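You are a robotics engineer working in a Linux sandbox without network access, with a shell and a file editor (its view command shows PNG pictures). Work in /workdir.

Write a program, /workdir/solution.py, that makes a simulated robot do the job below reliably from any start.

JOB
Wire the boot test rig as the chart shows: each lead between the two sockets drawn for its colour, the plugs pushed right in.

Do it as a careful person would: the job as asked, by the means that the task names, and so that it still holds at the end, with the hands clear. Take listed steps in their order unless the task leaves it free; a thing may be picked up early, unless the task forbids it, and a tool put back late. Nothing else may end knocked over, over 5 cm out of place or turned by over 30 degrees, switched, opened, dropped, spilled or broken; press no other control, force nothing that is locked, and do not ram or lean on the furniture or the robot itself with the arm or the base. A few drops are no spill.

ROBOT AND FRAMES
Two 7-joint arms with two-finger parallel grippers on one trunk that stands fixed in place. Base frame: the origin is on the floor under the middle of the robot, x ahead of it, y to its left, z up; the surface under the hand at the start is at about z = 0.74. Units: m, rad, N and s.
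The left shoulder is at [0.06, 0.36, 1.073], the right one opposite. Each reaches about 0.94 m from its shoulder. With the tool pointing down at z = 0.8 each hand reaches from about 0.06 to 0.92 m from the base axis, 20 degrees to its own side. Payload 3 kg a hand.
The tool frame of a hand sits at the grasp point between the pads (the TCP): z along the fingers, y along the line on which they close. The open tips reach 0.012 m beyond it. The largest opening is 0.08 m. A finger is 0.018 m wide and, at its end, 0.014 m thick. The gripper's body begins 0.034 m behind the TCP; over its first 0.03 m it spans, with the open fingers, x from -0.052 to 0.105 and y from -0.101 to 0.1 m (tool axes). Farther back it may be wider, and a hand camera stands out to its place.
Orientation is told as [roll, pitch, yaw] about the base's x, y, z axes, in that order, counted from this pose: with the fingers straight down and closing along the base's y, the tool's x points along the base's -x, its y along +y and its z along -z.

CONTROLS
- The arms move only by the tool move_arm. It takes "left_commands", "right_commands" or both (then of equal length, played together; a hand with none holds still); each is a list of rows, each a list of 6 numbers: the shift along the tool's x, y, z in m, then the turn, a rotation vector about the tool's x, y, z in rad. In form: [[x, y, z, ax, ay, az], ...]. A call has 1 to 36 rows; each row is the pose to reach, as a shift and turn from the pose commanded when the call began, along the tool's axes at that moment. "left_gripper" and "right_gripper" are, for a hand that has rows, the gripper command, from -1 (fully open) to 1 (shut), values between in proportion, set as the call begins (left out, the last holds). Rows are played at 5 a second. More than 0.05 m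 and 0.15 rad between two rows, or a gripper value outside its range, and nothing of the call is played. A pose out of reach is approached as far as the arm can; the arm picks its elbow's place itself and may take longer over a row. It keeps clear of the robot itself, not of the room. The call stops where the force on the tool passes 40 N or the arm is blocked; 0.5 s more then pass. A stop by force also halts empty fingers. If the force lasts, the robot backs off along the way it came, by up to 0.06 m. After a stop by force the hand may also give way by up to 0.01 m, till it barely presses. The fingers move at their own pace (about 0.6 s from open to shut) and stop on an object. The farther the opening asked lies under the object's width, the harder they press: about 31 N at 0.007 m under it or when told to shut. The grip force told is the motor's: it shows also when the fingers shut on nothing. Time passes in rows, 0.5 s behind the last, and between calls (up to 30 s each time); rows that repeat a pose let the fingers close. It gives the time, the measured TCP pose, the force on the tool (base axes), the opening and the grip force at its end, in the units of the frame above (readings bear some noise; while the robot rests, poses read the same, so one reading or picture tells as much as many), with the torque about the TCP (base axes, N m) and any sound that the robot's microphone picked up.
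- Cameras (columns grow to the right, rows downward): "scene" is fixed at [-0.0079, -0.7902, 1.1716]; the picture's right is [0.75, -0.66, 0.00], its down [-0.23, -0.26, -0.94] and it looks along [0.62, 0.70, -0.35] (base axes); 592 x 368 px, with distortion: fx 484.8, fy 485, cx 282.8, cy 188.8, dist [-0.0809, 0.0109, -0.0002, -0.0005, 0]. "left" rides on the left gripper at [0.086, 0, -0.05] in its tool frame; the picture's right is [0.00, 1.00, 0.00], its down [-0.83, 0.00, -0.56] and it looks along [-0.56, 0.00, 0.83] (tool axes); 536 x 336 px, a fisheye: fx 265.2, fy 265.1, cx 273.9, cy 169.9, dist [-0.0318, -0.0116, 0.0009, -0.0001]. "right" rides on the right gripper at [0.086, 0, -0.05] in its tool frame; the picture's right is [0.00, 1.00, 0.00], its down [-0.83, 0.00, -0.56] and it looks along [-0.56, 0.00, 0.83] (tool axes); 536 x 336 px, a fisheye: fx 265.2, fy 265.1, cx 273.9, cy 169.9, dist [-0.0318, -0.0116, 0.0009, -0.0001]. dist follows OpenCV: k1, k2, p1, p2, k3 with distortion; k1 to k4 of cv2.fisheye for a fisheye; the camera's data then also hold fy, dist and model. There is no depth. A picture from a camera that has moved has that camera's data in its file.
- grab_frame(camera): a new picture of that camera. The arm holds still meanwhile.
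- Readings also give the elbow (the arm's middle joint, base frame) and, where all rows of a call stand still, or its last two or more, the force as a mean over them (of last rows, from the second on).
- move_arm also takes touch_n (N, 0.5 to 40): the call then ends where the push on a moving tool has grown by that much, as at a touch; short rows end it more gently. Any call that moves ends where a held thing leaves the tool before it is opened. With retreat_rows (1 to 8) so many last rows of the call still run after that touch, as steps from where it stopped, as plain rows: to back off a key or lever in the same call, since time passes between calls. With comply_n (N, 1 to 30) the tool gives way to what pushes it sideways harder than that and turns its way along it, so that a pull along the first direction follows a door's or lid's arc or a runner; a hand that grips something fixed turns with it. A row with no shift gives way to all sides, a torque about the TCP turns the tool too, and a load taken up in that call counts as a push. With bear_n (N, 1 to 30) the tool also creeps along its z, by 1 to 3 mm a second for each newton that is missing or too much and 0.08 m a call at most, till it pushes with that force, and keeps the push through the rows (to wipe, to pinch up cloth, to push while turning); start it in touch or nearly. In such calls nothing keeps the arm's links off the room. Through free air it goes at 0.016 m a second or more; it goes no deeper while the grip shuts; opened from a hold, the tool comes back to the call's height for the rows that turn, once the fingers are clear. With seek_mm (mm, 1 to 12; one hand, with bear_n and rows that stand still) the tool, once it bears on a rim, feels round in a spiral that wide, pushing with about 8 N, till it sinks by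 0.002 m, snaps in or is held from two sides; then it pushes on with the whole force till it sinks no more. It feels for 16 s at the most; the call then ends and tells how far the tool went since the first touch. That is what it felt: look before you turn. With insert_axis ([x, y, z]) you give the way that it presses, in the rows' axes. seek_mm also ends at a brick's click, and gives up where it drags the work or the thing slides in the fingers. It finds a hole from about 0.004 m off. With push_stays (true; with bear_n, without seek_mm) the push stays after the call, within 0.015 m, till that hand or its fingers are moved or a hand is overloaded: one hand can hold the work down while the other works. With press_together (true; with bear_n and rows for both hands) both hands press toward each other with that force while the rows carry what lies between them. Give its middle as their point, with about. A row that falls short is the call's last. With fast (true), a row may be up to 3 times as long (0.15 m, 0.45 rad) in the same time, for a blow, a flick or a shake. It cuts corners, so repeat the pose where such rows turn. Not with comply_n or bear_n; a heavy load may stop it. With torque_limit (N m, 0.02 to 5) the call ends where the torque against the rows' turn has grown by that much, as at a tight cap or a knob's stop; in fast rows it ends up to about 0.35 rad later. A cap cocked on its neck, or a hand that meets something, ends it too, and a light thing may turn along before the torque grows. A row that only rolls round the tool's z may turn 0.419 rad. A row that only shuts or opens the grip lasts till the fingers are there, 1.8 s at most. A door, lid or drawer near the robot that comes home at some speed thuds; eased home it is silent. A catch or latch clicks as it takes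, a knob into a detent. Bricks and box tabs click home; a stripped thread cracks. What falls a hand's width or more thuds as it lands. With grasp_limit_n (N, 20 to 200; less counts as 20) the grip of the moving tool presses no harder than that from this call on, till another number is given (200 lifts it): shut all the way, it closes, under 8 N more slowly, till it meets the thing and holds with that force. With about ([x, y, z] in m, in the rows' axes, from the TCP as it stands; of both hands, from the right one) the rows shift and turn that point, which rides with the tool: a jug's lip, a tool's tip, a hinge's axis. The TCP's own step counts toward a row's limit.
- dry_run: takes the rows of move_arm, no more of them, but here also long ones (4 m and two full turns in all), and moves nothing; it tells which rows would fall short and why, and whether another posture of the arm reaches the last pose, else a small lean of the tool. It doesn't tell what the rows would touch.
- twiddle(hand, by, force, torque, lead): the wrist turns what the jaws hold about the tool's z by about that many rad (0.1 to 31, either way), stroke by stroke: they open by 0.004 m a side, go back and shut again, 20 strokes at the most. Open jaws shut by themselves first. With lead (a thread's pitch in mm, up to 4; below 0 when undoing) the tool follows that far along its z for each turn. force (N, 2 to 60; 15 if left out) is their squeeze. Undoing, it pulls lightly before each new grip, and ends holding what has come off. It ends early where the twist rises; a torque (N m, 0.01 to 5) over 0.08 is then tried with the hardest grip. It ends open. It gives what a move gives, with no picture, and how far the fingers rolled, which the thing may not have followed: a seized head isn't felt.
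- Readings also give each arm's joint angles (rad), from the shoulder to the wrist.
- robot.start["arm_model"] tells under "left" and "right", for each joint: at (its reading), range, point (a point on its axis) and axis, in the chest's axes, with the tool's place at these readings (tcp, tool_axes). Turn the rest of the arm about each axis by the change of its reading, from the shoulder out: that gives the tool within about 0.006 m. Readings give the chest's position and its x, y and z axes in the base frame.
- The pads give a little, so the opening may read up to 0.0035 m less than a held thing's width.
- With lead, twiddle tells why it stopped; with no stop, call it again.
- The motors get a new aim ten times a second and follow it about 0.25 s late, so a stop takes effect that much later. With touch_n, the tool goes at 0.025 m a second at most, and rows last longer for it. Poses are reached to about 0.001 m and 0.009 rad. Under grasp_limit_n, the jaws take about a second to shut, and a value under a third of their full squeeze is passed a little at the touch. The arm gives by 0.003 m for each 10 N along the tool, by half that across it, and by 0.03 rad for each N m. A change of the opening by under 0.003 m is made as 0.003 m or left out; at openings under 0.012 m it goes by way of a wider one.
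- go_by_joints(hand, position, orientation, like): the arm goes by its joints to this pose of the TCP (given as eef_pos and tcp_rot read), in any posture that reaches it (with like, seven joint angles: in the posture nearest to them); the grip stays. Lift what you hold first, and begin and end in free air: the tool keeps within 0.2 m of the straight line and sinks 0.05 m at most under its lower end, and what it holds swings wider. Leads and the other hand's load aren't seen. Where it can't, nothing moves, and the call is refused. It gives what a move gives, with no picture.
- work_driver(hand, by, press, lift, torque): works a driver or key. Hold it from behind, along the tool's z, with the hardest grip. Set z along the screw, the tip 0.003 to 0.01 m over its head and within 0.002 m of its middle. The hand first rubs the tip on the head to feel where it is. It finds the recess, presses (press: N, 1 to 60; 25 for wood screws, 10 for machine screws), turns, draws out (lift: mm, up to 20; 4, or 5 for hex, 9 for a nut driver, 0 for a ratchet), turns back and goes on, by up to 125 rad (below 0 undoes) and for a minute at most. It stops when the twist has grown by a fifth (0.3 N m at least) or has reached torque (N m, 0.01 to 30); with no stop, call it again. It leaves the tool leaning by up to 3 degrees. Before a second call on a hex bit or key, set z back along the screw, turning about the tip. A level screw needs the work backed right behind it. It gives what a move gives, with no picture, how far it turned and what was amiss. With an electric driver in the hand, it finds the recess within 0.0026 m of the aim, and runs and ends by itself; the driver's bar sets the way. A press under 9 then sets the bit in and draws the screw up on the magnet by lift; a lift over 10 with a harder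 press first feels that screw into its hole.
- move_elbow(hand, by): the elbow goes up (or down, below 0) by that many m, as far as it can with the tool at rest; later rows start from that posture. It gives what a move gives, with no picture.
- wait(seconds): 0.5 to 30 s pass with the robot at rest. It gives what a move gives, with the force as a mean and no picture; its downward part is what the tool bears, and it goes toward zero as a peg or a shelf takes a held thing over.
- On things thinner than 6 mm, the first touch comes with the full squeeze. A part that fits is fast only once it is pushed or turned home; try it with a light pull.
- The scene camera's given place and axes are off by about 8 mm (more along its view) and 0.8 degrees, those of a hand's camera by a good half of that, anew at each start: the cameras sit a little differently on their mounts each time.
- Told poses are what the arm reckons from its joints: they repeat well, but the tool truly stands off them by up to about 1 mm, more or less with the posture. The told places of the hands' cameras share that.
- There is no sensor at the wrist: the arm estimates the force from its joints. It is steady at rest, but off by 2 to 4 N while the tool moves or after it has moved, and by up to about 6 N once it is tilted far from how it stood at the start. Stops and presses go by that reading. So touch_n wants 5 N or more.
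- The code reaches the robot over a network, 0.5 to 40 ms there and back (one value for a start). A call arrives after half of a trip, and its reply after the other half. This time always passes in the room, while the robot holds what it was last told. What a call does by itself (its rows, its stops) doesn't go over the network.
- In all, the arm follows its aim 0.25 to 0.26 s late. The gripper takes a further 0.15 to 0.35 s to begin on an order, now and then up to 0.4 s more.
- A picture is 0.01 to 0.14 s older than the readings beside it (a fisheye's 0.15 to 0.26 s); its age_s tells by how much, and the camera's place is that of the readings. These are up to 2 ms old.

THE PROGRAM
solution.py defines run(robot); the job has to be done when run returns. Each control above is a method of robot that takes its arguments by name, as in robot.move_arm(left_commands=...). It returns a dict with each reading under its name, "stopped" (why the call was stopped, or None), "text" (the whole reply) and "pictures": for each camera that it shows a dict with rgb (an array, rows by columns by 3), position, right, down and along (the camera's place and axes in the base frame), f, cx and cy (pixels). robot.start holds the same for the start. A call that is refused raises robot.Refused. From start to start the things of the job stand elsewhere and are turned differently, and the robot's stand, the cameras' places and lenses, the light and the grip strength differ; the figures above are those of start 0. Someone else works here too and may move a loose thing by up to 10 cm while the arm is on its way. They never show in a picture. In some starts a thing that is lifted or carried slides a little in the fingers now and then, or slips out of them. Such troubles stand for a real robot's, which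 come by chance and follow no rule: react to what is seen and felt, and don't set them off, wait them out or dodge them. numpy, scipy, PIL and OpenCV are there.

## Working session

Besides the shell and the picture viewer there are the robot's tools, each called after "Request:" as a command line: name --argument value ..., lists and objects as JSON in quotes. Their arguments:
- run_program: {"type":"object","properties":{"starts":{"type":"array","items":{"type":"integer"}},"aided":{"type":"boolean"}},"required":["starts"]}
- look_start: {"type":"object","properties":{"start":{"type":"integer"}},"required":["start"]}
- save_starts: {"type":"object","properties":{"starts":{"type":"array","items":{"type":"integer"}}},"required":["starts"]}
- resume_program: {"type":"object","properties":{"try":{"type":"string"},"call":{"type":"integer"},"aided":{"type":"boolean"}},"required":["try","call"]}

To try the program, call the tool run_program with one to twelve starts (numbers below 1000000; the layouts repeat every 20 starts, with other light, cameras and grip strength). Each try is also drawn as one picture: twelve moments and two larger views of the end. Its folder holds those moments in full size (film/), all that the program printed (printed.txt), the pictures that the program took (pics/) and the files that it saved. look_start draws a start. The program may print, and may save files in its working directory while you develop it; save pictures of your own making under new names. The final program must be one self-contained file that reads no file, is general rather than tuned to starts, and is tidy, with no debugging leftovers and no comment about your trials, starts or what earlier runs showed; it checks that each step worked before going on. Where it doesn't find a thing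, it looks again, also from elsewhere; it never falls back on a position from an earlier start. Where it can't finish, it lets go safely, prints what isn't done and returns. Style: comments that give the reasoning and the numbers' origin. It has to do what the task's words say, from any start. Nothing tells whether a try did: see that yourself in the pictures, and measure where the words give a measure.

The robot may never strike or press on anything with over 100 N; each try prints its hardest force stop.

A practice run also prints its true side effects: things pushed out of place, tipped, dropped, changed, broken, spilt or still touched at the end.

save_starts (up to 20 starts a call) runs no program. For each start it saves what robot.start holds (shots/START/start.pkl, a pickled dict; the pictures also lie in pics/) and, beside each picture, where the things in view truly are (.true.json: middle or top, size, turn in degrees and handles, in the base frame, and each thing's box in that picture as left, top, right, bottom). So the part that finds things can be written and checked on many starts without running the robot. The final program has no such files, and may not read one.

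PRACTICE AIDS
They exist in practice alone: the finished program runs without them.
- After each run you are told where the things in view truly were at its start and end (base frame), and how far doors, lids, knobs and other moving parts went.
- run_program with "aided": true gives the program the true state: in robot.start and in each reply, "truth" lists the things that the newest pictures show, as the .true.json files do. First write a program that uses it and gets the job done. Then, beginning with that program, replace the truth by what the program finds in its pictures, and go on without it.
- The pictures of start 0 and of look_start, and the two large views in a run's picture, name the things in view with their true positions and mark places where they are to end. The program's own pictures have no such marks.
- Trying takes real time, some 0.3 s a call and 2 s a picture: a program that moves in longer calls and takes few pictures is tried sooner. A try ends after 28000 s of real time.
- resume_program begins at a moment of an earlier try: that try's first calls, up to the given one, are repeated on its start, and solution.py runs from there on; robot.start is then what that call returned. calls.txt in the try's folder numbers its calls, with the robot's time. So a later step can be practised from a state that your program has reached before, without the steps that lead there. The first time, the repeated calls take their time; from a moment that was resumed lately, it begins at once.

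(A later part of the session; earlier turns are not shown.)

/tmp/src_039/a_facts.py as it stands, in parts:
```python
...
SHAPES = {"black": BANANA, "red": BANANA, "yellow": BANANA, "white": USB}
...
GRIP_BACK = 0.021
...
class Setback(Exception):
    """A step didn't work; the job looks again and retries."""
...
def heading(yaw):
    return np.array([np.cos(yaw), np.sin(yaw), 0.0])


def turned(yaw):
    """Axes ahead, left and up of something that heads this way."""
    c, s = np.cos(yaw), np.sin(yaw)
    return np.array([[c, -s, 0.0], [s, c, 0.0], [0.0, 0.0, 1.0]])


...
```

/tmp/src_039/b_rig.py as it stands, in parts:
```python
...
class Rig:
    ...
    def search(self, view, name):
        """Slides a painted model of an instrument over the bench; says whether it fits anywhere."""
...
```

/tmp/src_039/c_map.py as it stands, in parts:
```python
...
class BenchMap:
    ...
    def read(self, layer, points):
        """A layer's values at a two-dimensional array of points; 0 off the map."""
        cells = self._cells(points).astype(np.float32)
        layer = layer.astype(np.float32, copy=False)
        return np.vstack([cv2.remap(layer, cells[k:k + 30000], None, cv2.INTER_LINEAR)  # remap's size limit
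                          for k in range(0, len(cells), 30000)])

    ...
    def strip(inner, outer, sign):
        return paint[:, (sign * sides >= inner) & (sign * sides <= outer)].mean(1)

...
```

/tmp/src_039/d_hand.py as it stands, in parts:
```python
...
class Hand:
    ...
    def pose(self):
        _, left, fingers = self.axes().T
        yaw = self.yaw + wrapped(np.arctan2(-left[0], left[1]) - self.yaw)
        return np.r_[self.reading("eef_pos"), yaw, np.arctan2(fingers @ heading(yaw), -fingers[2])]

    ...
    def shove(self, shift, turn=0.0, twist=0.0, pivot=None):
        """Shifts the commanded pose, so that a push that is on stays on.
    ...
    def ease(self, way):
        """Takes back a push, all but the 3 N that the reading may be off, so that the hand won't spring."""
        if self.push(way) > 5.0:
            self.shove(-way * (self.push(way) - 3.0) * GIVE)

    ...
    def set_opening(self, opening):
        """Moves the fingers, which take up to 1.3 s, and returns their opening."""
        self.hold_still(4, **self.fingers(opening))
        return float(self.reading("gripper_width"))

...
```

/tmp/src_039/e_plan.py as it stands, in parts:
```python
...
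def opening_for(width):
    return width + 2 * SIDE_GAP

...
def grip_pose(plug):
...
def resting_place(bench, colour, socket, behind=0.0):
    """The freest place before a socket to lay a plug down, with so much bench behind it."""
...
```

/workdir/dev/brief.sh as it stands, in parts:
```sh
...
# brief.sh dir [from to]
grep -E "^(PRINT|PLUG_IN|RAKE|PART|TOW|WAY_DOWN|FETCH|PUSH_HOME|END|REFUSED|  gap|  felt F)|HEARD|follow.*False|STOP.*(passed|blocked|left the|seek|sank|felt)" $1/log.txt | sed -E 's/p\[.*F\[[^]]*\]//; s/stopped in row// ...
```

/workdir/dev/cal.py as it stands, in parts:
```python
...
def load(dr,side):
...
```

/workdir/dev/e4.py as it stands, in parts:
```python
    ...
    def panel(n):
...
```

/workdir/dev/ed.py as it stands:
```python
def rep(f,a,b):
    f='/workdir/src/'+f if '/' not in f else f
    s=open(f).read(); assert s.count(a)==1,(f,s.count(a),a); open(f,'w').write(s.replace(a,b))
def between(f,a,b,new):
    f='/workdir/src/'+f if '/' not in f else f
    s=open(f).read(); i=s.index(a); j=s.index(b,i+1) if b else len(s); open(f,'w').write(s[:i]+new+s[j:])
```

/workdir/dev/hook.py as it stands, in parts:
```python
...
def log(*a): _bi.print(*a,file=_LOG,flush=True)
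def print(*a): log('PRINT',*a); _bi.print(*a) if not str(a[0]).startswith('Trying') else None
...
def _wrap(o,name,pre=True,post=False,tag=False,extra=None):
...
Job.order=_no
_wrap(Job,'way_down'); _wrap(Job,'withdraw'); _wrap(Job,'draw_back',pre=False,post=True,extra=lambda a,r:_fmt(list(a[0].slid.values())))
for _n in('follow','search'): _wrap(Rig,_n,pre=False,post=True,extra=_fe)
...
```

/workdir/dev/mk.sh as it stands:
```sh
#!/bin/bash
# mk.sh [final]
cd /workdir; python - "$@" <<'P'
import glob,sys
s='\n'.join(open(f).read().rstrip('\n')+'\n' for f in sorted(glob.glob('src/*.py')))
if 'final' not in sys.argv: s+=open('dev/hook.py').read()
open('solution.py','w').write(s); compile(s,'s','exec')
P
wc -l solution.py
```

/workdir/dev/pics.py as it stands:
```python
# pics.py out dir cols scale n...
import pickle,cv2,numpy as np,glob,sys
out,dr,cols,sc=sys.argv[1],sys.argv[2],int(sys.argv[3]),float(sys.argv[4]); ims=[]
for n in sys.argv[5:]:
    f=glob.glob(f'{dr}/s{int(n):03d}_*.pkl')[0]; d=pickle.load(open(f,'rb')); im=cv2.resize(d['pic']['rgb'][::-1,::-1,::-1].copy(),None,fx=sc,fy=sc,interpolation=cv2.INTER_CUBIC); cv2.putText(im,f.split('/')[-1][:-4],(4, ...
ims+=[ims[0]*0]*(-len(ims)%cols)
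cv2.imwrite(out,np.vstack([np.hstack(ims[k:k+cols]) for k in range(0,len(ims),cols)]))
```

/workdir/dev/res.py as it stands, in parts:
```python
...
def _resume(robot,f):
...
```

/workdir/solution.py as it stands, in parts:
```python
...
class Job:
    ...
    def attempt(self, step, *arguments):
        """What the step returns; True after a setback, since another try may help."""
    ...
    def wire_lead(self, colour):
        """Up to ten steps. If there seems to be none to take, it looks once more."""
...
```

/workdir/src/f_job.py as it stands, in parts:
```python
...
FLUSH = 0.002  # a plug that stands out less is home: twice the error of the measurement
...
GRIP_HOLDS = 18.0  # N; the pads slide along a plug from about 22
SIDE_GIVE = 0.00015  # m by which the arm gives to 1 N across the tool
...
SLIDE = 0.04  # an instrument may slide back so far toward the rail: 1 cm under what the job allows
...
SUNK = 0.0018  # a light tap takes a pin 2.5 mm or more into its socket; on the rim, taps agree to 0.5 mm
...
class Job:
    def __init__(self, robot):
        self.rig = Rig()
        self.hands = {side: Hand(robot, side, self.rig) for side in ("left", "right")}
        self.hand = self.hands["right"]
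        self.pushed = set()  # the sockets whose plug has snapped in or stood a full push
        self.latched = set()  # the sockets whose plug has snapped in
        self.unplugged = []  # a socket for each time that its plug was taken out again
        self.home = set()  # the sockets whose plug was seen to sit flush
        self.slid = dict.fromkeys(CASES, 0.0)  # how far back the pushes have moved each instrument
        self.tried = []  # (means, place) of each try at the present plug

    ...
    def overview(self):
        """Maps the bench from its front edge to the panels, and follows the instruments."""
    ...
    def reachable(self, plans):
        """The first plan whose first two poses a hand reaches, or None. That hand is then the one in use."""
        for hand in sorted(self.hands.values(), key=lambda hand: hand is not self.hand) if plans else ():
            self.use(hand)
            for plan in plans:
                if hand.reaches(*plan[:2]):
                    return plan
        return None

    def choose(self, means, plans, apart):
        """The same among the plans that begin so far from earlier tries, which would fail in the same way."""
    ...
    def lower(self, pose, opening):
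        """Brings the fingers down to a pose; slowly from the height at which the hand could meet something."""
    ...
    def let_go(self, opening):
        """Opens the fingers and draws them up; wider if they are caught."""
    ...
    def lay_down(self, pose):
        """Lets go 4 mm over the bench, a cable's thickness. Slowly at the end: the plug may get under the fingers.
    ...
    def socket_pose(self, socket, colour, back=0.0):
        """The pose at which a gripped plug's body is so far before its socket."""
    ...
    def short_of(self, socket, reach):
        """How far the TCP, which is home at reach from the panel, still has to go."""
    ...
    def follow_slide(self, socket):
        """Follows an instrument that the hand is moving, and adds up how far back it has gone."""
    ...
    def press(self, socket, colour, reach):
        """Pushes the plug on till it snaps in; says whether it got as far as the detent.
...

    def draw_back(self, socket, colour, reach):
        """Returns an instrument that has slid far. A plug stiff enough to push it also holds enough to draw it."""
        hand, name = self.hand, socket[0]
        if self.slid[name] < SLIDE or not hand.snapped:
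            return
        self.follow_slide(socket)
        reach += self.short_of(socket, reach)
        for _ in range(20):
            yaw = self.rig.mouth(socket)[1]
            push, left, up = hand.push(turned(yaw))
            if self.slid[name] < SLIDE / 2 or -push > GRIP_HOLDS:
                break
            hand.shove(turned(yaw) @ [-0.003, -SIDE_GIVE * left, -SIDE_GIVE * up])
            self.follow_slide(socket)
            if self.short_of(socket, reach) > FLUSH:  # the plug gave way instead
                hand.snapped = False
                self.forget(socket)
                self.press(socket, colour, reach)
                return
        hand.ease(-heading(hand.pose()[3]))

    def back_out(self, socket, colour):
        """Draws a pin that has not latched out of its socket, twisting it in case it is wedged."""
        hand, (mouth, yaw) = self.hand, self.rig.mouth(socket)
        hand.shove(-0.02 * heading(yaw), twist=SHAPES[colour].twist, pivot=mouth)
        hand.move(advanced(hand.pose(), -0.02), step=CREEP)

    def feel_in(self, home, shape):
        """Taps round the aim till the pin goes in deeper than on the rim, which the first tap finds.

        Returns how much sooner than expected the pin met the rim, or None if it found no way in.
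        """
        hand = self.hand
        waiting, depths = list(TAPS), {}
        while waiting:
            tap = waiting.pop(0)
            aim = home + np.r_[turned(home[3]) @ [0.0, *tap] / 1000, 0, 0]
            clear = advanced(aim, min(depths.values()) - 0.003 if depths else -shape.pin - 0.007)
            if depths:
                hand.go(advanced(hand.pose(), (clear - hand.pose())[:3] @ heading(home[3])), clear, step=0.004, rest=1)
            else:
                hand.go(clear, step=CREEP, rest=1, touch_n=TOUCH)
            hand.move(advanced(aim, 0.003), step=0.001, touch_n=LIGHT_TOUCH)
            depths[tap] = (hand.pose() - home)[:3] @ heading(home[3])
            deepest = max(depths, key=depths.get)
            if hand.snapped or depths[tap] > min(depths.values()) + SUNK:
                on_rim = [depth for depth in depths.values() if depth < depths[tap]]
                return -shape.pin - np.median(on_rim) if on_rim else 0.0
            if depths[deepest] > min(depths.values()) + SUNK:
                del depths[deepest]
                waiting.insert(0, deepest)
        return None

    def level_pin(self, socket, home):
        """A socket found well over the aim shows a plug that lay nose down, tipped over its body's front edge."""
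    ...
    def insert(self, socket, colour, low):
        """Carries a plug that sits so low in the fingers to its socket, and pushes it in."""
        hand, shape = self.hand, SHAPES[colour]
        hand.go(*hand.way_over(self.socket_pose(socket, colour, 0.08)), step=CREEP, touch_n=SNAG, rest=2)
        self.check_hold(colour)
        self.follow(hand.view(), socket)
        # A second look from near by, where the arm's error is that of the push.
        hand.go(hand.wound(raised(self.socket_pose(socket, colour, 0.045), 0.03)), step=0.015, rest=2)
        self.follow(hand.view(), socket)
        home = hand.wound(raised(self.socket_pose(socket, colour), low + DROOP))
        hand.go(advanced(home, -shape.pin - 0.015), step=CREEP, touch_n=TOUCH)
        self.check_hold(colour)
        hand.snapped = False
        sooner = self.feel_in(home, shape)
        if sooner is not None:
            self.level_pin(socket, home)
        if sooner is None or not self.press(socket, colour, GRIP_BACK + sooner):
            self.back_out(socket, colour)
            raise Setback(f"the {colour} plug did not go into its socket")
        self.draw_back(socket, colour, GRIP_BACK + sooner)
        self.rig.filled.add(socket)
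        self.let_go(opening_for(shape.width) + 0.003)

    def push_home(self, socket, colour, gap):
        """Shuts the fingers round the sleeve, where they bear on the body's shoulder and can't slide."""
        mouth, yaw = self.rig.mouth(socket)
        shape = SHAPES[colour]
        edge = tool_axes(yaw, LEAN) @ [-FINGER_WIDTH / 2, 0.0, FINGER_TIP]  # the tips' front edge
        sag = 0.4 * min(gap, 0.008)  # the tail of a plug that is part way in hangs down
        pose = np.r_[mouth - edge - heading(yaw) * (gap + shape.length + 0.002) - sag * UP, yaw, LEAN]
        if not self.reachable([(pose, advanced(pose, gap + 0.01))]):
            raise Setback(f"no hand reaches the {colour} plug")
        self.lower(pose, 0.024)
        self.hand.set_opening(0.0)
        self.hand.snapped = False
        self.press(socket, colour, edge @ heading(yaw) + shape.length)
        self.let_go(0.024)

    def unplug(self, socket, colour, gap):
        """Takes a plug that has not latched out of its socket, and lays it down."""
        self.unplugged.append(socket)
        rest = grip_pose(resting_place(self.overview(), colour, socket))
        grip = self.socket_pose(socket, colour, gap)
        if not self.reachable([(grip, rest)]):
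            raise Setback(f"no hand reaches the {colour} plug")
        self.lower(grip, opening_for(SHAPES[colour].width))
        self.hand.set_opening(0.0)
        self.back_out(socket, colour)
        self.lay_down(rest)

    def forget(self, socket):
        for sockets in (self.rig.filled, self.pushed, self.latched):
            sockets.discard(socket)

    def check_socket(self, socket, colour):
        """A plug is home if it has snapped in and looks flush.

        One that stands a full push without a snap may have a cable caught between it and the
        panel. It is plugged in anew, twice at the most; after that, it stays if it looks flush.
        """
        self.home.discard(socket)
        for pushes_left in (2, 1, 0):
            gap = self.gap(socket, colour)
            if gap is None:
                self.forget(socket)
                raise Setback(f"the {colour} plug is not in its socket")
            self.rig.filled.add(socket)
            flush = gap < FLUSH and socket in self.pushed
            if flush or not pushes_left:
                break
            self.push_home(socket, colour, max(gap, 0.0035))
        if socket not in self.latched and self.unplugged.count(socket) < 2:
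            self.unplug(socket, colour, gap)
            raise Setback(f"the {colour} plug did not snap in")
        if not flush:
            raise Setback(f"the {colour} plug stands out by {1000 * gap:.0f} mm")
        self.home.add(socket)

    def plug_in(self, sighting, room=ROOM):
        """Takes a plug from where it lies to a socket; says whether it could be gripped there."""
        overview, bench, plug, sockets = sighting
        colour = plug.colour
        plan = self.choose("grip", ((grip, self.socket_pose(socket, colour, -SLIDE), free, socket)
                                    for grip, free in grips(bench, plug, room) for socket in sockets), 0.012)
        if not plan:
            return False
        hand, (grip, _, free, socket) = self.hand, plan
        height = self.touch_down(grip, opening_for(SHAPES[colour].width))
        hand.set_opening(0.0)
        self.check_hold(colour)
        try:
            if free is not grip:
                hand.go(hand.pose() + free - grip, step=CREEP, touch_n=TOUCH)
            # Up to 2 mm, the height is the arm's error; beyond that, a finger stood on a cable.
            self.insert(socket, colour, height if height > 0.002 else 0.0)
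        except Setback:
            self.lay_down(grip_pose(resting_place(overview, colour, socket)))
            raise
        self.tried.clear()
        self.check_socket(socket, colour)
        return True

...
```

```bash
cd /workdir && dev/brief.sh runs/040_start5002 9 30; python - <<'P'
import pickle,glob,numpy as np
last=None
for f in sorted(glob.glob('/workdir/runs/040_start5002/s*.pkl')):
    p=pickle.load(open(f,'rb'))['rig']['poses'].get('dock')
    if p is not None and (last is None or np.linalg.norm((p-last)[:2])>0.004): print(f.split('/')[-1],np.round(p,3)); last=p
P
sed -n '/def follow/,/^    def [a-z_]*(.*[^w]$/p' src/b_rig.py | head -60
```

```text
PLUG_IN <white [0.402, -0.237] 95 s1.14 n45>  right (supply USB) +snap@493.7
TOW <white [0.488, -0.243] 9 s1.05 n47> underpass right 
PLUG_IN <white [0.486, -0.145] 26 s1.14 n31>  right (dock USB) +snap@612.9
TOW <yellow [0.398, -0.131] -76 s1.17 n50> body left 
TOW <yellow [0.512, -0.134] -5 s1.05 n23> body left 
WAY_DOWN 0.7520
TOW <yellow [0.5, -0.218] -31 s1.19 n26> body left 
PLUG_IN <yellow [0.446, -0.256] -23 s1.11 n26>  left (dock +) +snap@839.1
TOW <yellow [0.508, -0.144] -19 s1.14 n25> body left 
WAY_DOWN 0.7520
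TOW <yellow [0.391, -0.094] -106 s1.09 n10> {'room': 0.0} left 
! a finger came down on something thicker than a cable
PLUG_IN <yellow [0.377, -0.097] -103 s1.01 n10>  left (ammeter COM) back +snap@1028.8
PRINT All eight plugs are home.
END sim 1101.0 calls 467 cpu 52
s001_left_calibrate.pkl [ 0.607 -0.294 -0.14 ]
s005_right_calibrate.pkl [ 0.614 -0.289 -0.107]
s006_right_calibrate.pkl [ 0.606 -0.292 -0.07 ]
s010_right_overview.pkl [ 0.612 -0.289 -0.115]
s024_right_press.pkl [ 0.62  -0.292 -0.102]
s069_left_close_view.pkl [ 0.577 -0.249 -0.375]
    def follow(self, view, name, sliding=False):
        """Updates the pose of an instrument, which slides under a push or may be moved; says whether it was seen.

        In plain view a match gives 0.6 to 0.95, and a wrong place up to 0.35. While
        it is being pushed, the hand hides most of the panel, but it can't have gone far.
        """
        pushed, near, far = (0.012, (-4, 0, 4), 0.28), (0.03, (-5, 0, 5), 0.45), (0.12, range(-25, 26, 5), 0.45)
        for reach, turns, least in [pushed] if sliding else [near, far]:
            starts = (self.poses[name], self._slide_face(view, name, reach, turns))
            likeness, pose, level = max((self._fit_face(view, name, start) for start in starts), key=lambda fit: fit[0])
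            if likeness > least:
                self.poses[name], self.levels[name] = pose, level
                return True
        return False

    def _slide_face(self, view, name, reach, turns):
```

```bash
cd /workdir && n=$(grep -n "PIC s068" runs/040_start5002/log.txt | cut -d: -f1); sed -n "$((n-22)),$((n+3))p" runs/040_start5002/log.txt | sed -E 's/ T\[[^]]*\]//; s/\{.touch_n.: /t/; s/ +/ /g; s/ \(left\): touch//' | cut -c1-125; python dev/pics.py /tmp/a.png runs/040_start5002 3 1 66 67 68
```

```text
 #372 862.9 l n6 {'left_gripper': 0.48} p[0.508, -0.1443, 0.8748] r[0.0, 0.0, -0.33] F[-0.4, 0.2, -0.6] w0.0209 
 #373 867.8 l n22 t10.0} p[0.509, -0.1438, 0.7662] r[0.0, 0.0, -0.33] F[-0.3, -0.3, -0.2] w0.0211 
 #374 870.1 l n9 t6.0} p[0.5088, -0.1433, 0.7569] r[0.0, 0.0, -0.33] F[0.3, 0.4, -0.5] w0.0211 
 #375 871.9 l n4 {'left_gripper': 1.0} p[0.5087, -0.1431, 0.7569] r[-0.01, -0.0, -0.33] F[0.0, 0.4, -0.4] w0.0106 
LAY_DOWN [0.42, -0.204, 0.752, 0.184, 0.0]
 #376 879.6 l n36 t8.0} p[0.4598, -0.1774, 0.8742] r[0.01, -0.0, -0.06] F[1.4, 0.6, -0.5] w0.0106 
 #377 882.3 l n10 t8.0} p[0.4275, -0.1985, 0.8731] r[0.01, -0.01, 0.16] F[1.9, 2.4, -1.0] w0.0106 STOP 10
WAY_DOWN 0.7520
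 #378 883.0 l n1 t8.0} p[0.4283, -0.1996, 0.8738] r[-0.0, -0.01, 0.15] F[1.2, 3.3, -1.4] w0.0106 
 #379 887.8 l n21 t8.0} p[0.4258, -0.1989, 0.7703] r[-0.0, -0.0, 0.16] F[-0.5, -0.8, 0.1] w0.0106 
 #380 890.4 l n10 t6.0} p[0.4275, -0.1994, 0.7571] r[0.0, -0.01, 0.16] F[-0.4, -1.2, 2.1] w0.0106 
 #381 892.3 l n4 {'left_gripper': -1.0} p[0.428, -0.1986, 0.7562] r[0.0, -0.01, 0.16] F[0.1, -0.6, -0.5] w0.0796 
 #382 897.6 l n24 t8.0} p[0.4293, -0.1979, 0.8738] r[0.0, -0.01, 0.16] F[4.2, 0.2, -4.4] w0.0796 
WITHDRAW
 #383 899.9 l n26 t8.0, 'left_gripper': -1.0} p[0.4242, -0.1947, 0.8966] r[0.0, -0.01, 0.16] F[2.8, 1.0, -3.0] w0.0798 STOP 8
 #384 904.8 l n22 t8.0} p[0.4159, -0.1206, 0.8743] r[-0.0, -0.01, 0.16] F[3.4, -4.3, -3.3] w0.0792 
 #385 908.3 l n26 t8.0, 'left_gripper': -1.0} p[0.3984, -0.1197, 0.9272] r[-0.0, -0.01, 0.15] F[4.6, -1.2, -4.4] w0.0798 STOP
 #386 916.0 l n36 t8.0} p[0.4414, -0.2768, 0.8732] r[0.0, -0.01, 0.16] F[-1.1, 0.2, -0.1] w0.08 
 #387 921.8 l n26 t8.0, 'left_gripper': -1.0} p[0.4012, -0.2772, 0.9896] r[0.0, -0.01, 0.16] F[0.7, 0.1, -1.2] w0.08 
ADVANCE yellow
OVERVIEW
 #388 923.9 l n8 {'left_gripper': -1.0} p[0.4801, -0.1177, 1.0268] r[-0.0, 0.18, -0.05] F[-0.6, -0.5, 0.2] w0.08 
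 #389 PIC s068_left_overview
 follow supply -> True 0.70 dz -0.3
 follow ammeter -> True 0.89 dz -0.0
 follow dock -> True 0.70 dz 1.3
```

View /tmp/a.png

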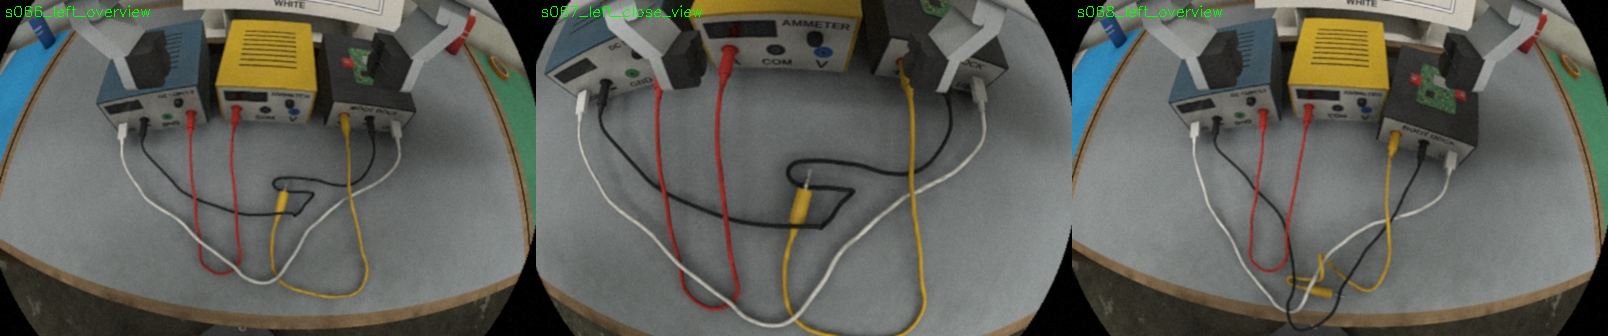

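```bash
cd /workdir && python - <<'P'
exec(open('dev/ed.py').read())
f='f_job.py'
between(f,'    def draw_back(','    def back_out(','''    def holds(self, socket, twist=0.0):
        """Draws an instrument forward by the gripped plug, 6 mm at least; says whether the plug stayed in."""
        hand, name = self.hand, socket[0]
        self.follow_slide(socket)
        reach, goal = self.short_of(socket, 0.0), min(SLIDE / 2, self.slid[name] - 3 * FLUSH)
        for _ in range(20):
            mouth, yaw = self.rig.mouth(socket)
            push, left, up = hand.push(turned(yaw))
            if self.slid[name] < goal or -push > GRIP_HOLDS:
                break
            hand.shove(turned(yaw) @ [-0.003, -SIDE_GIVE * left, -SIDE_GIVE * up], twist=twist, pivot=mouth)
            self.follow_slide(socket)
            if self.short_of(socket, reach) > FLUSH:
                return False
        hand.ease(-heading(hand.pose()[3]))
        return True

    def draw_back(self, socket, colour):
        """Returns an instrument that has slid far. A plug stiff enough to push it also holds enough to draw it."""
        if self.slid[socket[0]] < SLIDE or socket not in self.pushed:
            return
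        self.follow_slide(socket)
        reach = self.short_of(socket, 0.0)
        if not self.holds(socket):
            self.hand.snapped = False
            self.forget(socket)
            self.press(socket, colour, reach)

''')
rep(f,'self.draw_back(socket, colour, GRIP_BACK + sooner)','self.draw_back(socket, colour)')
rep(f,'''        self.lower(pose, 0.024)
        self.hand.set_opening(0.0)
''','''        self.lower(pose, 0.024)
        if self.hand.set_opening(0.0) < 0.001:
            self.forget(socket)
            raise Setback(f"the fingers find no {colour} plug at the socket")
''')
between(f,'    def unplug(','    def forget(','''    def unplug(self, socket, colour, gap):
        """Takes a plug out of its socket and lays it down, unless it holds fast; says whether it came out."""
        self.unplugged.append(socket)
        shape = SHAPES[colour]
        rest = grip_pose(resting_place(self.overview(), colour, socket))
        grip = self.socket_pose(socket, colour, gap)
        if not self.reachable([(grip, rest)]):
            raise Setback(f"no hand reaches the {colour} plug")
        self.lower(grip, opening_for(shape.width))
        self.hand.set_opening(0.0)
        if self.holds(socket, shape.twist):
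            self.let_go(opening_for(shape.width) + 0.003)
            return False
        self.back_out(socket, colour)
        self.lay_down(rest)
        return True

''')
between(f,'    def check_socket(','    def plug_in(','''    def push_flush(self, socket, colour):
        """Pushes a plug that stands out or has not stood a push, twice at the most; returns its gap."""
        for pushes_left in (2, 1, 0):
            gap = self.gap(socket, colour)
            if gap is None:
                self.forget(socket)
                raise Setback(f"the {colour} plug is not in its socket")
            self.rig.filled.add(socket)
            if gap < FLUSH and socket in self.pushed or not pushes_left:
                return gap
            self.push_home(socket, colour, max(gap, 0.0035))

    def check_socket(self, socket, colour):
        """A plug is home if it looks flush, and has snapped in or holds against a pull.

        One that does neither after a full push may have a cable caught between it and the
        panel. It is plugged in anew, twice at the most; after that, it stays if it looks flush.
        """
        self.home.discard(socket)
        gap = self.push_flush(socket, colour)
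        if socket not in self.latched and self.unplugged.count(socket) < 2:
            if self.unplug(socket, colour, gap):
                raise Setback(f"the {colour} plug did not snap in")
            if gap < FLUSH:  # else it is only wedged
                self.latched.add(socket)
            gap = self.push_flush(socket, colour)
        if gap >= FLUSH or socket not in self.pushed:
            raise Setback(f"the {colour} plug stands out by {1000 * gap:.0f} mm")
        self.home.add(socket)

''')
rep(f,"# the sockets whose plug has snapped in\n","# the sockets whose plug has snapped in or held against a pull\n")
rep(f,"# a socket for each time that its plug was taken out again","# a socket for each try to take its plug out again")
between(f,"            deepest = max(depths, key=depths.get)\n","        return None\n\n    def level_pin",'''            deepest = max(depths, key=depths.get)
            # Eight taps tell the rim to 0.2 mm: then a tight pin that has got only into the chamfer shows, too.
            entered = min(depths.values()) + SUNK if len(depths) < 8 else np.median([*depths.values()]) + 0.0013
            if hand.snapped or depths[tap] > entered:
                on_rim = [depth for depth in depths.values() if depth < depths[tap]]
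                return -shape.pin - np.median(on_rim) if on_rim else 0.0
            if depths[deepest] > entered:
                del depths[deepest]
                waiting.insert(0, deepest)
''')
P
sed -n '/def feel_in/,/def level_pin/p' src/f_job.py; n=$(grep -n "did not snap" runs/039_start1004/log.txt | cut -d: -f1); sed -n "$((n-16)),$((n-9))p" runs/039_start1004/log.txt | sed -E 's/ T\[[^]]*\]//; s/ +/ /g' | cut -c1-125
```

```text
    def feel_in(self, home, shape):
        """Taps round the aim till the pin goes in deeper than on the rim, which the first tap finds.

        Returns how much sooner than expected the pin met the rim, or None if it found no way in.
        """
        hand = self.hand
        waiting, depths = list(TAPS), {}
        while waiting:
            tap = waiting.pop(0)
            aim = home + np.r_[turned(home[3]) @ [0.0, *tap] / 1000, 0, 0]
            clear = advanced(aim, min(depths.values()) - 0.003 if depths else -shape.pin - 0.007)
            if depths:
                hand.go(advanced(hand.pose(), (clear - hand.pose())[:3] @ heading(home[3])), clear, step=0.004, rest=1)
            else:
                hand.go(clear, step=CREEP, rest=1, touch_n=TOUCH)
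            hand.move(advanced(aim, 0.003), step=0.001, touch_n=LIGHT_TOUCH)
            depths[tap] = (hand.pose() - home)[:3] @ heading(home[3])
            deepest = max(depths, key=depths.get)
            # Eight taps tell the rim to 0.2 mm: then a tight pin that has got only into the chamfer shows, too.
            entered = min(depths.values()) + SUNK if len(depths) < 8 else np.median([*depths.values()]) + 0.0013
            if hand.snapped or depths[tap] > entered:
                on_rim = [depth for depth in depths.values() if depth < depths[tap]]
                return -shape.pin - np.median(on_rim) if on_rim else 0.0
            if depths[deepest] > entered:
                del depths[deepest]
                waiting.insert(0, deepest)
        return None

    def level_pin(self, socket, home):
 follow ammeter -> True 0.86 dz -0.3
 follow dock -> True 0.70 dz -0.5
 #534 1175.1 l n8 {'left_gripper': 0.48} p[0.5865, -0.04, 0.8743] r[0.0, -0.43, -0.12] F[0.8, -1.4, -1.3] w0.0208 
 #535 1179.5 l n19 {'touch_n': 10.0} p[0.5876, -0.0422, 0.7839] r[0.0, -0.44, -0.13] F[-0.5, 0.7, 2.8] w0.0208 
 #536 1181.2 l n4 {'left_gripper': 1.0} p[0.5874, -0.0419, 0.7837] r[0.0, -0.44, -0.13] F[-0.5, 1.3, 2.1] w0.0107 
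 #537 1183.3 l n8 p[0.5682, -0.0388, 0.7828] r[-0.0, -0.44, -0.13] F[0.8, -1.4, -1.0] w0.0107 
 #538 1184.7 l n4 p[0.549, -0.0364, 0.7827] r[0.0, -0.44, -0.13] F[1.1, -0.1, -1.0] w0.0107 
LAY_DOWN [0.386, -0.09, 0.755, -0.128, 0.436]
```

```bash
cd /workdir && cat > dev/taps.py <<'P'
import re,sys,glob,numpy as np
n=0
for pat in sys.argv[1:]:
  for f in sorted(glob.glob(f'runs/{pat}*/log.txt')):
    L=open(f).read().split('\n')
    for i,l in enumerate(L):
        if l.startswith('INSERT'): tag=l[7:]
        if l.startswith('FEEL_IN'):
            home=np.array(eval(l[8:])); h=np.array([np.cos(home[3]),np.sin(home[3]),0]); out=[]; n+=1
            for k,m in enumerate(L[i+1:i+70]):
                if 'felt' in m: break
                g=re.search(r'p(\[[^]]*\])',m)
                if g and "6.0}" in m: out.append((np.array(eval(g.group(1)))-home[:3])@h*1000)
            res=next((x.strip() for x in L[i+k:i+k+120] if x.startswith('  press') or 'felt False' in x),'')[:14]
            if len(out)>=8: print(f.split('/')[1].replace('_start',':'),tag[:-7],res,' '.join(f'{d-np.median(out):.1f}' for d in out))
print(n)
P
python dev/taps.py 032 035 039 040
```

```text
032:24 (dock -) black press -> True -0.2 0.1 -0.0 -0.1 0.0 0.3 -0.2 -0.1 0.0 4.9
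032:24 (supply +) red press -> True -0.2 0.0 -0.0 -0.0 0.1 -0.1 0.2 0.1 4.2
032:24 (dock +) yellow press -> True -0.2 -0.1 -0.1 0.0 0.1 -0.5 1.2 0.5 1.9
032:25 (dock -) black press -> True 0.2 0.2 -0.2 -0.5 -0.6 0.3 -0.8 4.9
032:25 (ammeter COM) yellow press -> True -0.0 0.2 1.2 0.4 -0.0 -0.1 -0.1 0.0 4.4
032:27 (ammeter COM) yellow felt False [ 8 0.1 -0.4 -0.1 -0.2 -0.0 -0.2 -0.1 0.1 0.0 0.0 -0.0 0.2 -0.0 0.0 -0.1 0.2 0.1 0.0 0.0
032:31 (ammeter A) red press -> True -0.1 -0.3 1.2 0.0 0.0 -0.4 -0.1 0.0 4.4
032:36 (dock +) yellow press -> True -0.1 -0.0 0.3 0.1 -0.2 0.0 -0.2 0.1 4.4
035:45 (dock +) yellow felt False [ 2 -0.2 -0.3 -0.2 -0.2 -0.1 -0.1 0.0 0.0 -0.0 0.0 0.0 0.0 -0.0 -0.0 0.1 0.1 0.1 0.1 0.0
035:46 (supply USB) white felt False [ 0 -0.3 1.3 -0.3 0.1 1.2 0.0 1.3 0.1 -0.2 -0.1 -0.3 -0.1 0.1 -0.0 -0.2 0.1 0.0 -0.1 0.0
035:47 (dock +) yellow press -> True -0.3 -0.1 -0.1 0.1 0.0 -0.1 0.2 0.6 4.9
035:49 (dock +) yellow press -> True -0.4 0.4 0.7 -0.1 0.0 1.1 -0.4 -0.4 4.2
039:1017 (dock +) yellow press -> True -0.2 -0.1 1.1 0.2 -0.2 -0.2 0.0 0.0 4.4
039:1019 (ammeter COM) yellow press -> True -0.0 -0.0 0.4 0.3 0.1 -0.1 0.0 -0.1 4.4
039:2009 (ammeter A) red press -> True 0.0 -0.2 0.9 0.0 -0.1 -0.3 -0.0 0.0 4.3
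039:2010 (dock -) black press -> True -0.3 -0.2 1.4 0.1 0.0 -0.4 0.1 -0.1 4.2
040:5001 (supply USB) white press -> True -0.0 1.6 -0.1 1.0 0.0 -0.1 -0.2 1.9
040:5006 (supply USB) white felt False [-0 0.0 1.6 0.7 -0.2 -0.0 0.0 0.2 -0.2 -0.0 0.0 -0.1 -0.1 -0.1 0.1 0.1 0.0 -0.1 0.1 -0.0
040:5016 (dock -) black press -> True -0.3 -0.5 -0.0 0.7 0.1 0.0 -0.1 -0.2 0.1 4.7
040:5018 (supply USB) white felt False [-0 -0.2 0.4 1.6 0.2 0.4 0.0 0.9 0.0 -0.2 -0.0 0.0 -0.1 -0.1 0.0 0.1 -0.2 -0.0 -0.1 -0.0
040:5018 (supply USB) white press -> True -0.4 1.3 0.6 0.0 -0.0 -0.2 0.3 -0.6 1.4
391
```

```bash
cd /workdir && python - <<'P'
exec(open('dev/ed.py').read())
rep('/workdir/dev/hook.py',"_wrap(Job,'way_down');","_wrap(Job,'holds',pre=False,post=True); _wrap(Job,'way_down');")
P
sed -i 's/|  gap|  felt F)/|  gap|  holds|  felt F)/' dev/brief.sh
dev/mk.sh && cat dev/res.py >> solution.py && cat >> solution.py <<'P'
def _run(robot):
    job=_resume(robot,'/workdir/runs/040_start5006/s077_right_press.pkl'); so=('dock','USB')
    job.pushed.add(so); job.slid['dock']=0.0539
    job.draw_back(so,'white'); job.rig.filled.add(so); job.let_go(0.028)
    job.attempt(job.check_socket,so,'white'); job.wire_lead('white'); print(len(job.home),len(job.latched))
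P
```

```text
1901 solution.py
```

Request:
resume_program --try "040_start5006" --call 443

```text
start 5006: the program ran to its end; ended at 1241 s after 124 calls; force stops 0; side effects: none; picture: runs/042_start5006/film.png
truly, at the start (base frame, m): black lead middle [0.441, 0.231, 0.743]; black test plug middle [0.508, 0.084, 0.746], turned 28.0 degrees; black test plug middle [0.556, 0.092, 0.746], turned 33.0 degrees; red lead middle [0.5, -0.217, 0.743]; red test plug middle [0.489, -0.087, 0.746], turned -6.0 degrees; red test plug middle [0.537, -0.092, 0.746], turned -6.0 degrees; yellow lead middle [0.394, 0.208, 0.744]; yellow test plug middle [0.361, 0.086, 0.746], turned 0.0 degrees; yellow test plug middle [0.408, 0.076, 0.746], turned -1.0 degrees; white lead middle [0.405, -0.36, 0.742]; white data plug middle [0.372, -0.195, 0.744], turned 3.0 degrees; white data plug middle [0.42, -0.193, 0.744], turned 3.0 degrees; boot dock middle [0.661, -0.236, 0.774], turned -98.0 degrees; bench supply middle [0.694, 0.103, 0.787], turned -87.0 degrees; ammeter middle [0.704, -0.067, 0.782], turned -87.0 degrees
truly, at the end (base frame, m): black lead middle [0.485, -0.066, 0.775]; black test plug middle [0.58, -0.243, 0.774], turned 84.0 degrees; black test plug middle [0.602, 0.117, 0.774], turned -87.0 degrees; red lead middle [0.497, -0.03, 0.76]; red test plug middle [0.607, 0.041, 0.774], turned -87.0 degrees; red test plug middle [0.611, -0.03, 0.774], turned -87.0 degrees; yellow lead middle [0.477, -0.137, 0.757]; yellow test plug middle [0.584, -0.201, 0.774], turned 84.0 degrees; yellow test plug middle [0.613, -0.072, 0.774], turned 93.0 degrees; white lead middle [0.469, -0.063, 0.754]; white data plug middle [0.571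, -0.286, 0.773], turned -100.0 degrees; white data plug middle [0.597, 0.155, 0.774], turned -87.0 degrees; bench supply middle [0.694, 0.103, 0.787], turned -87.0 degrees; ammeter middle [0.704, -0.067, 0.782], turned -87.0 degrees; wiring chart middle [0.918, -0.006, 0.917], turned -87.0 degrees; wire spool middle [0.911, 0.441, 0.755], turned -87.0 degrees
8 8
```

```bash
cd /workdir && dev/brief.sh runs/042_start5006; python dev/usb.py 042
```

```text
  holds (dock USB) -> True 
  holds (dock USB) 0.0300 -> True 
TOW <white [0.461, -0.23] 11 s1.06 n25> body right 
! a finger came down on something thicker than a cable
TOW <white [0.461, -0.23] 11 s1.07 n25> neck} right 
PLUG_IN <white [0.434, 0.015] 0 s1.14 n24>  left (supply USB) +snap@1225.4
PRINT 8 8
END sim 1240.6 calls 124 cpu 17
042:5006 sup 1.8 3.2 1.8 4.3 | 5.1/7 5.7/9 9.1/10 10.9/15S 10.9/4
```

```bash
cd /workdir && cp -r src /tmp/src_043 && dev/mk.sh
```

```text
1901 solution.py
```

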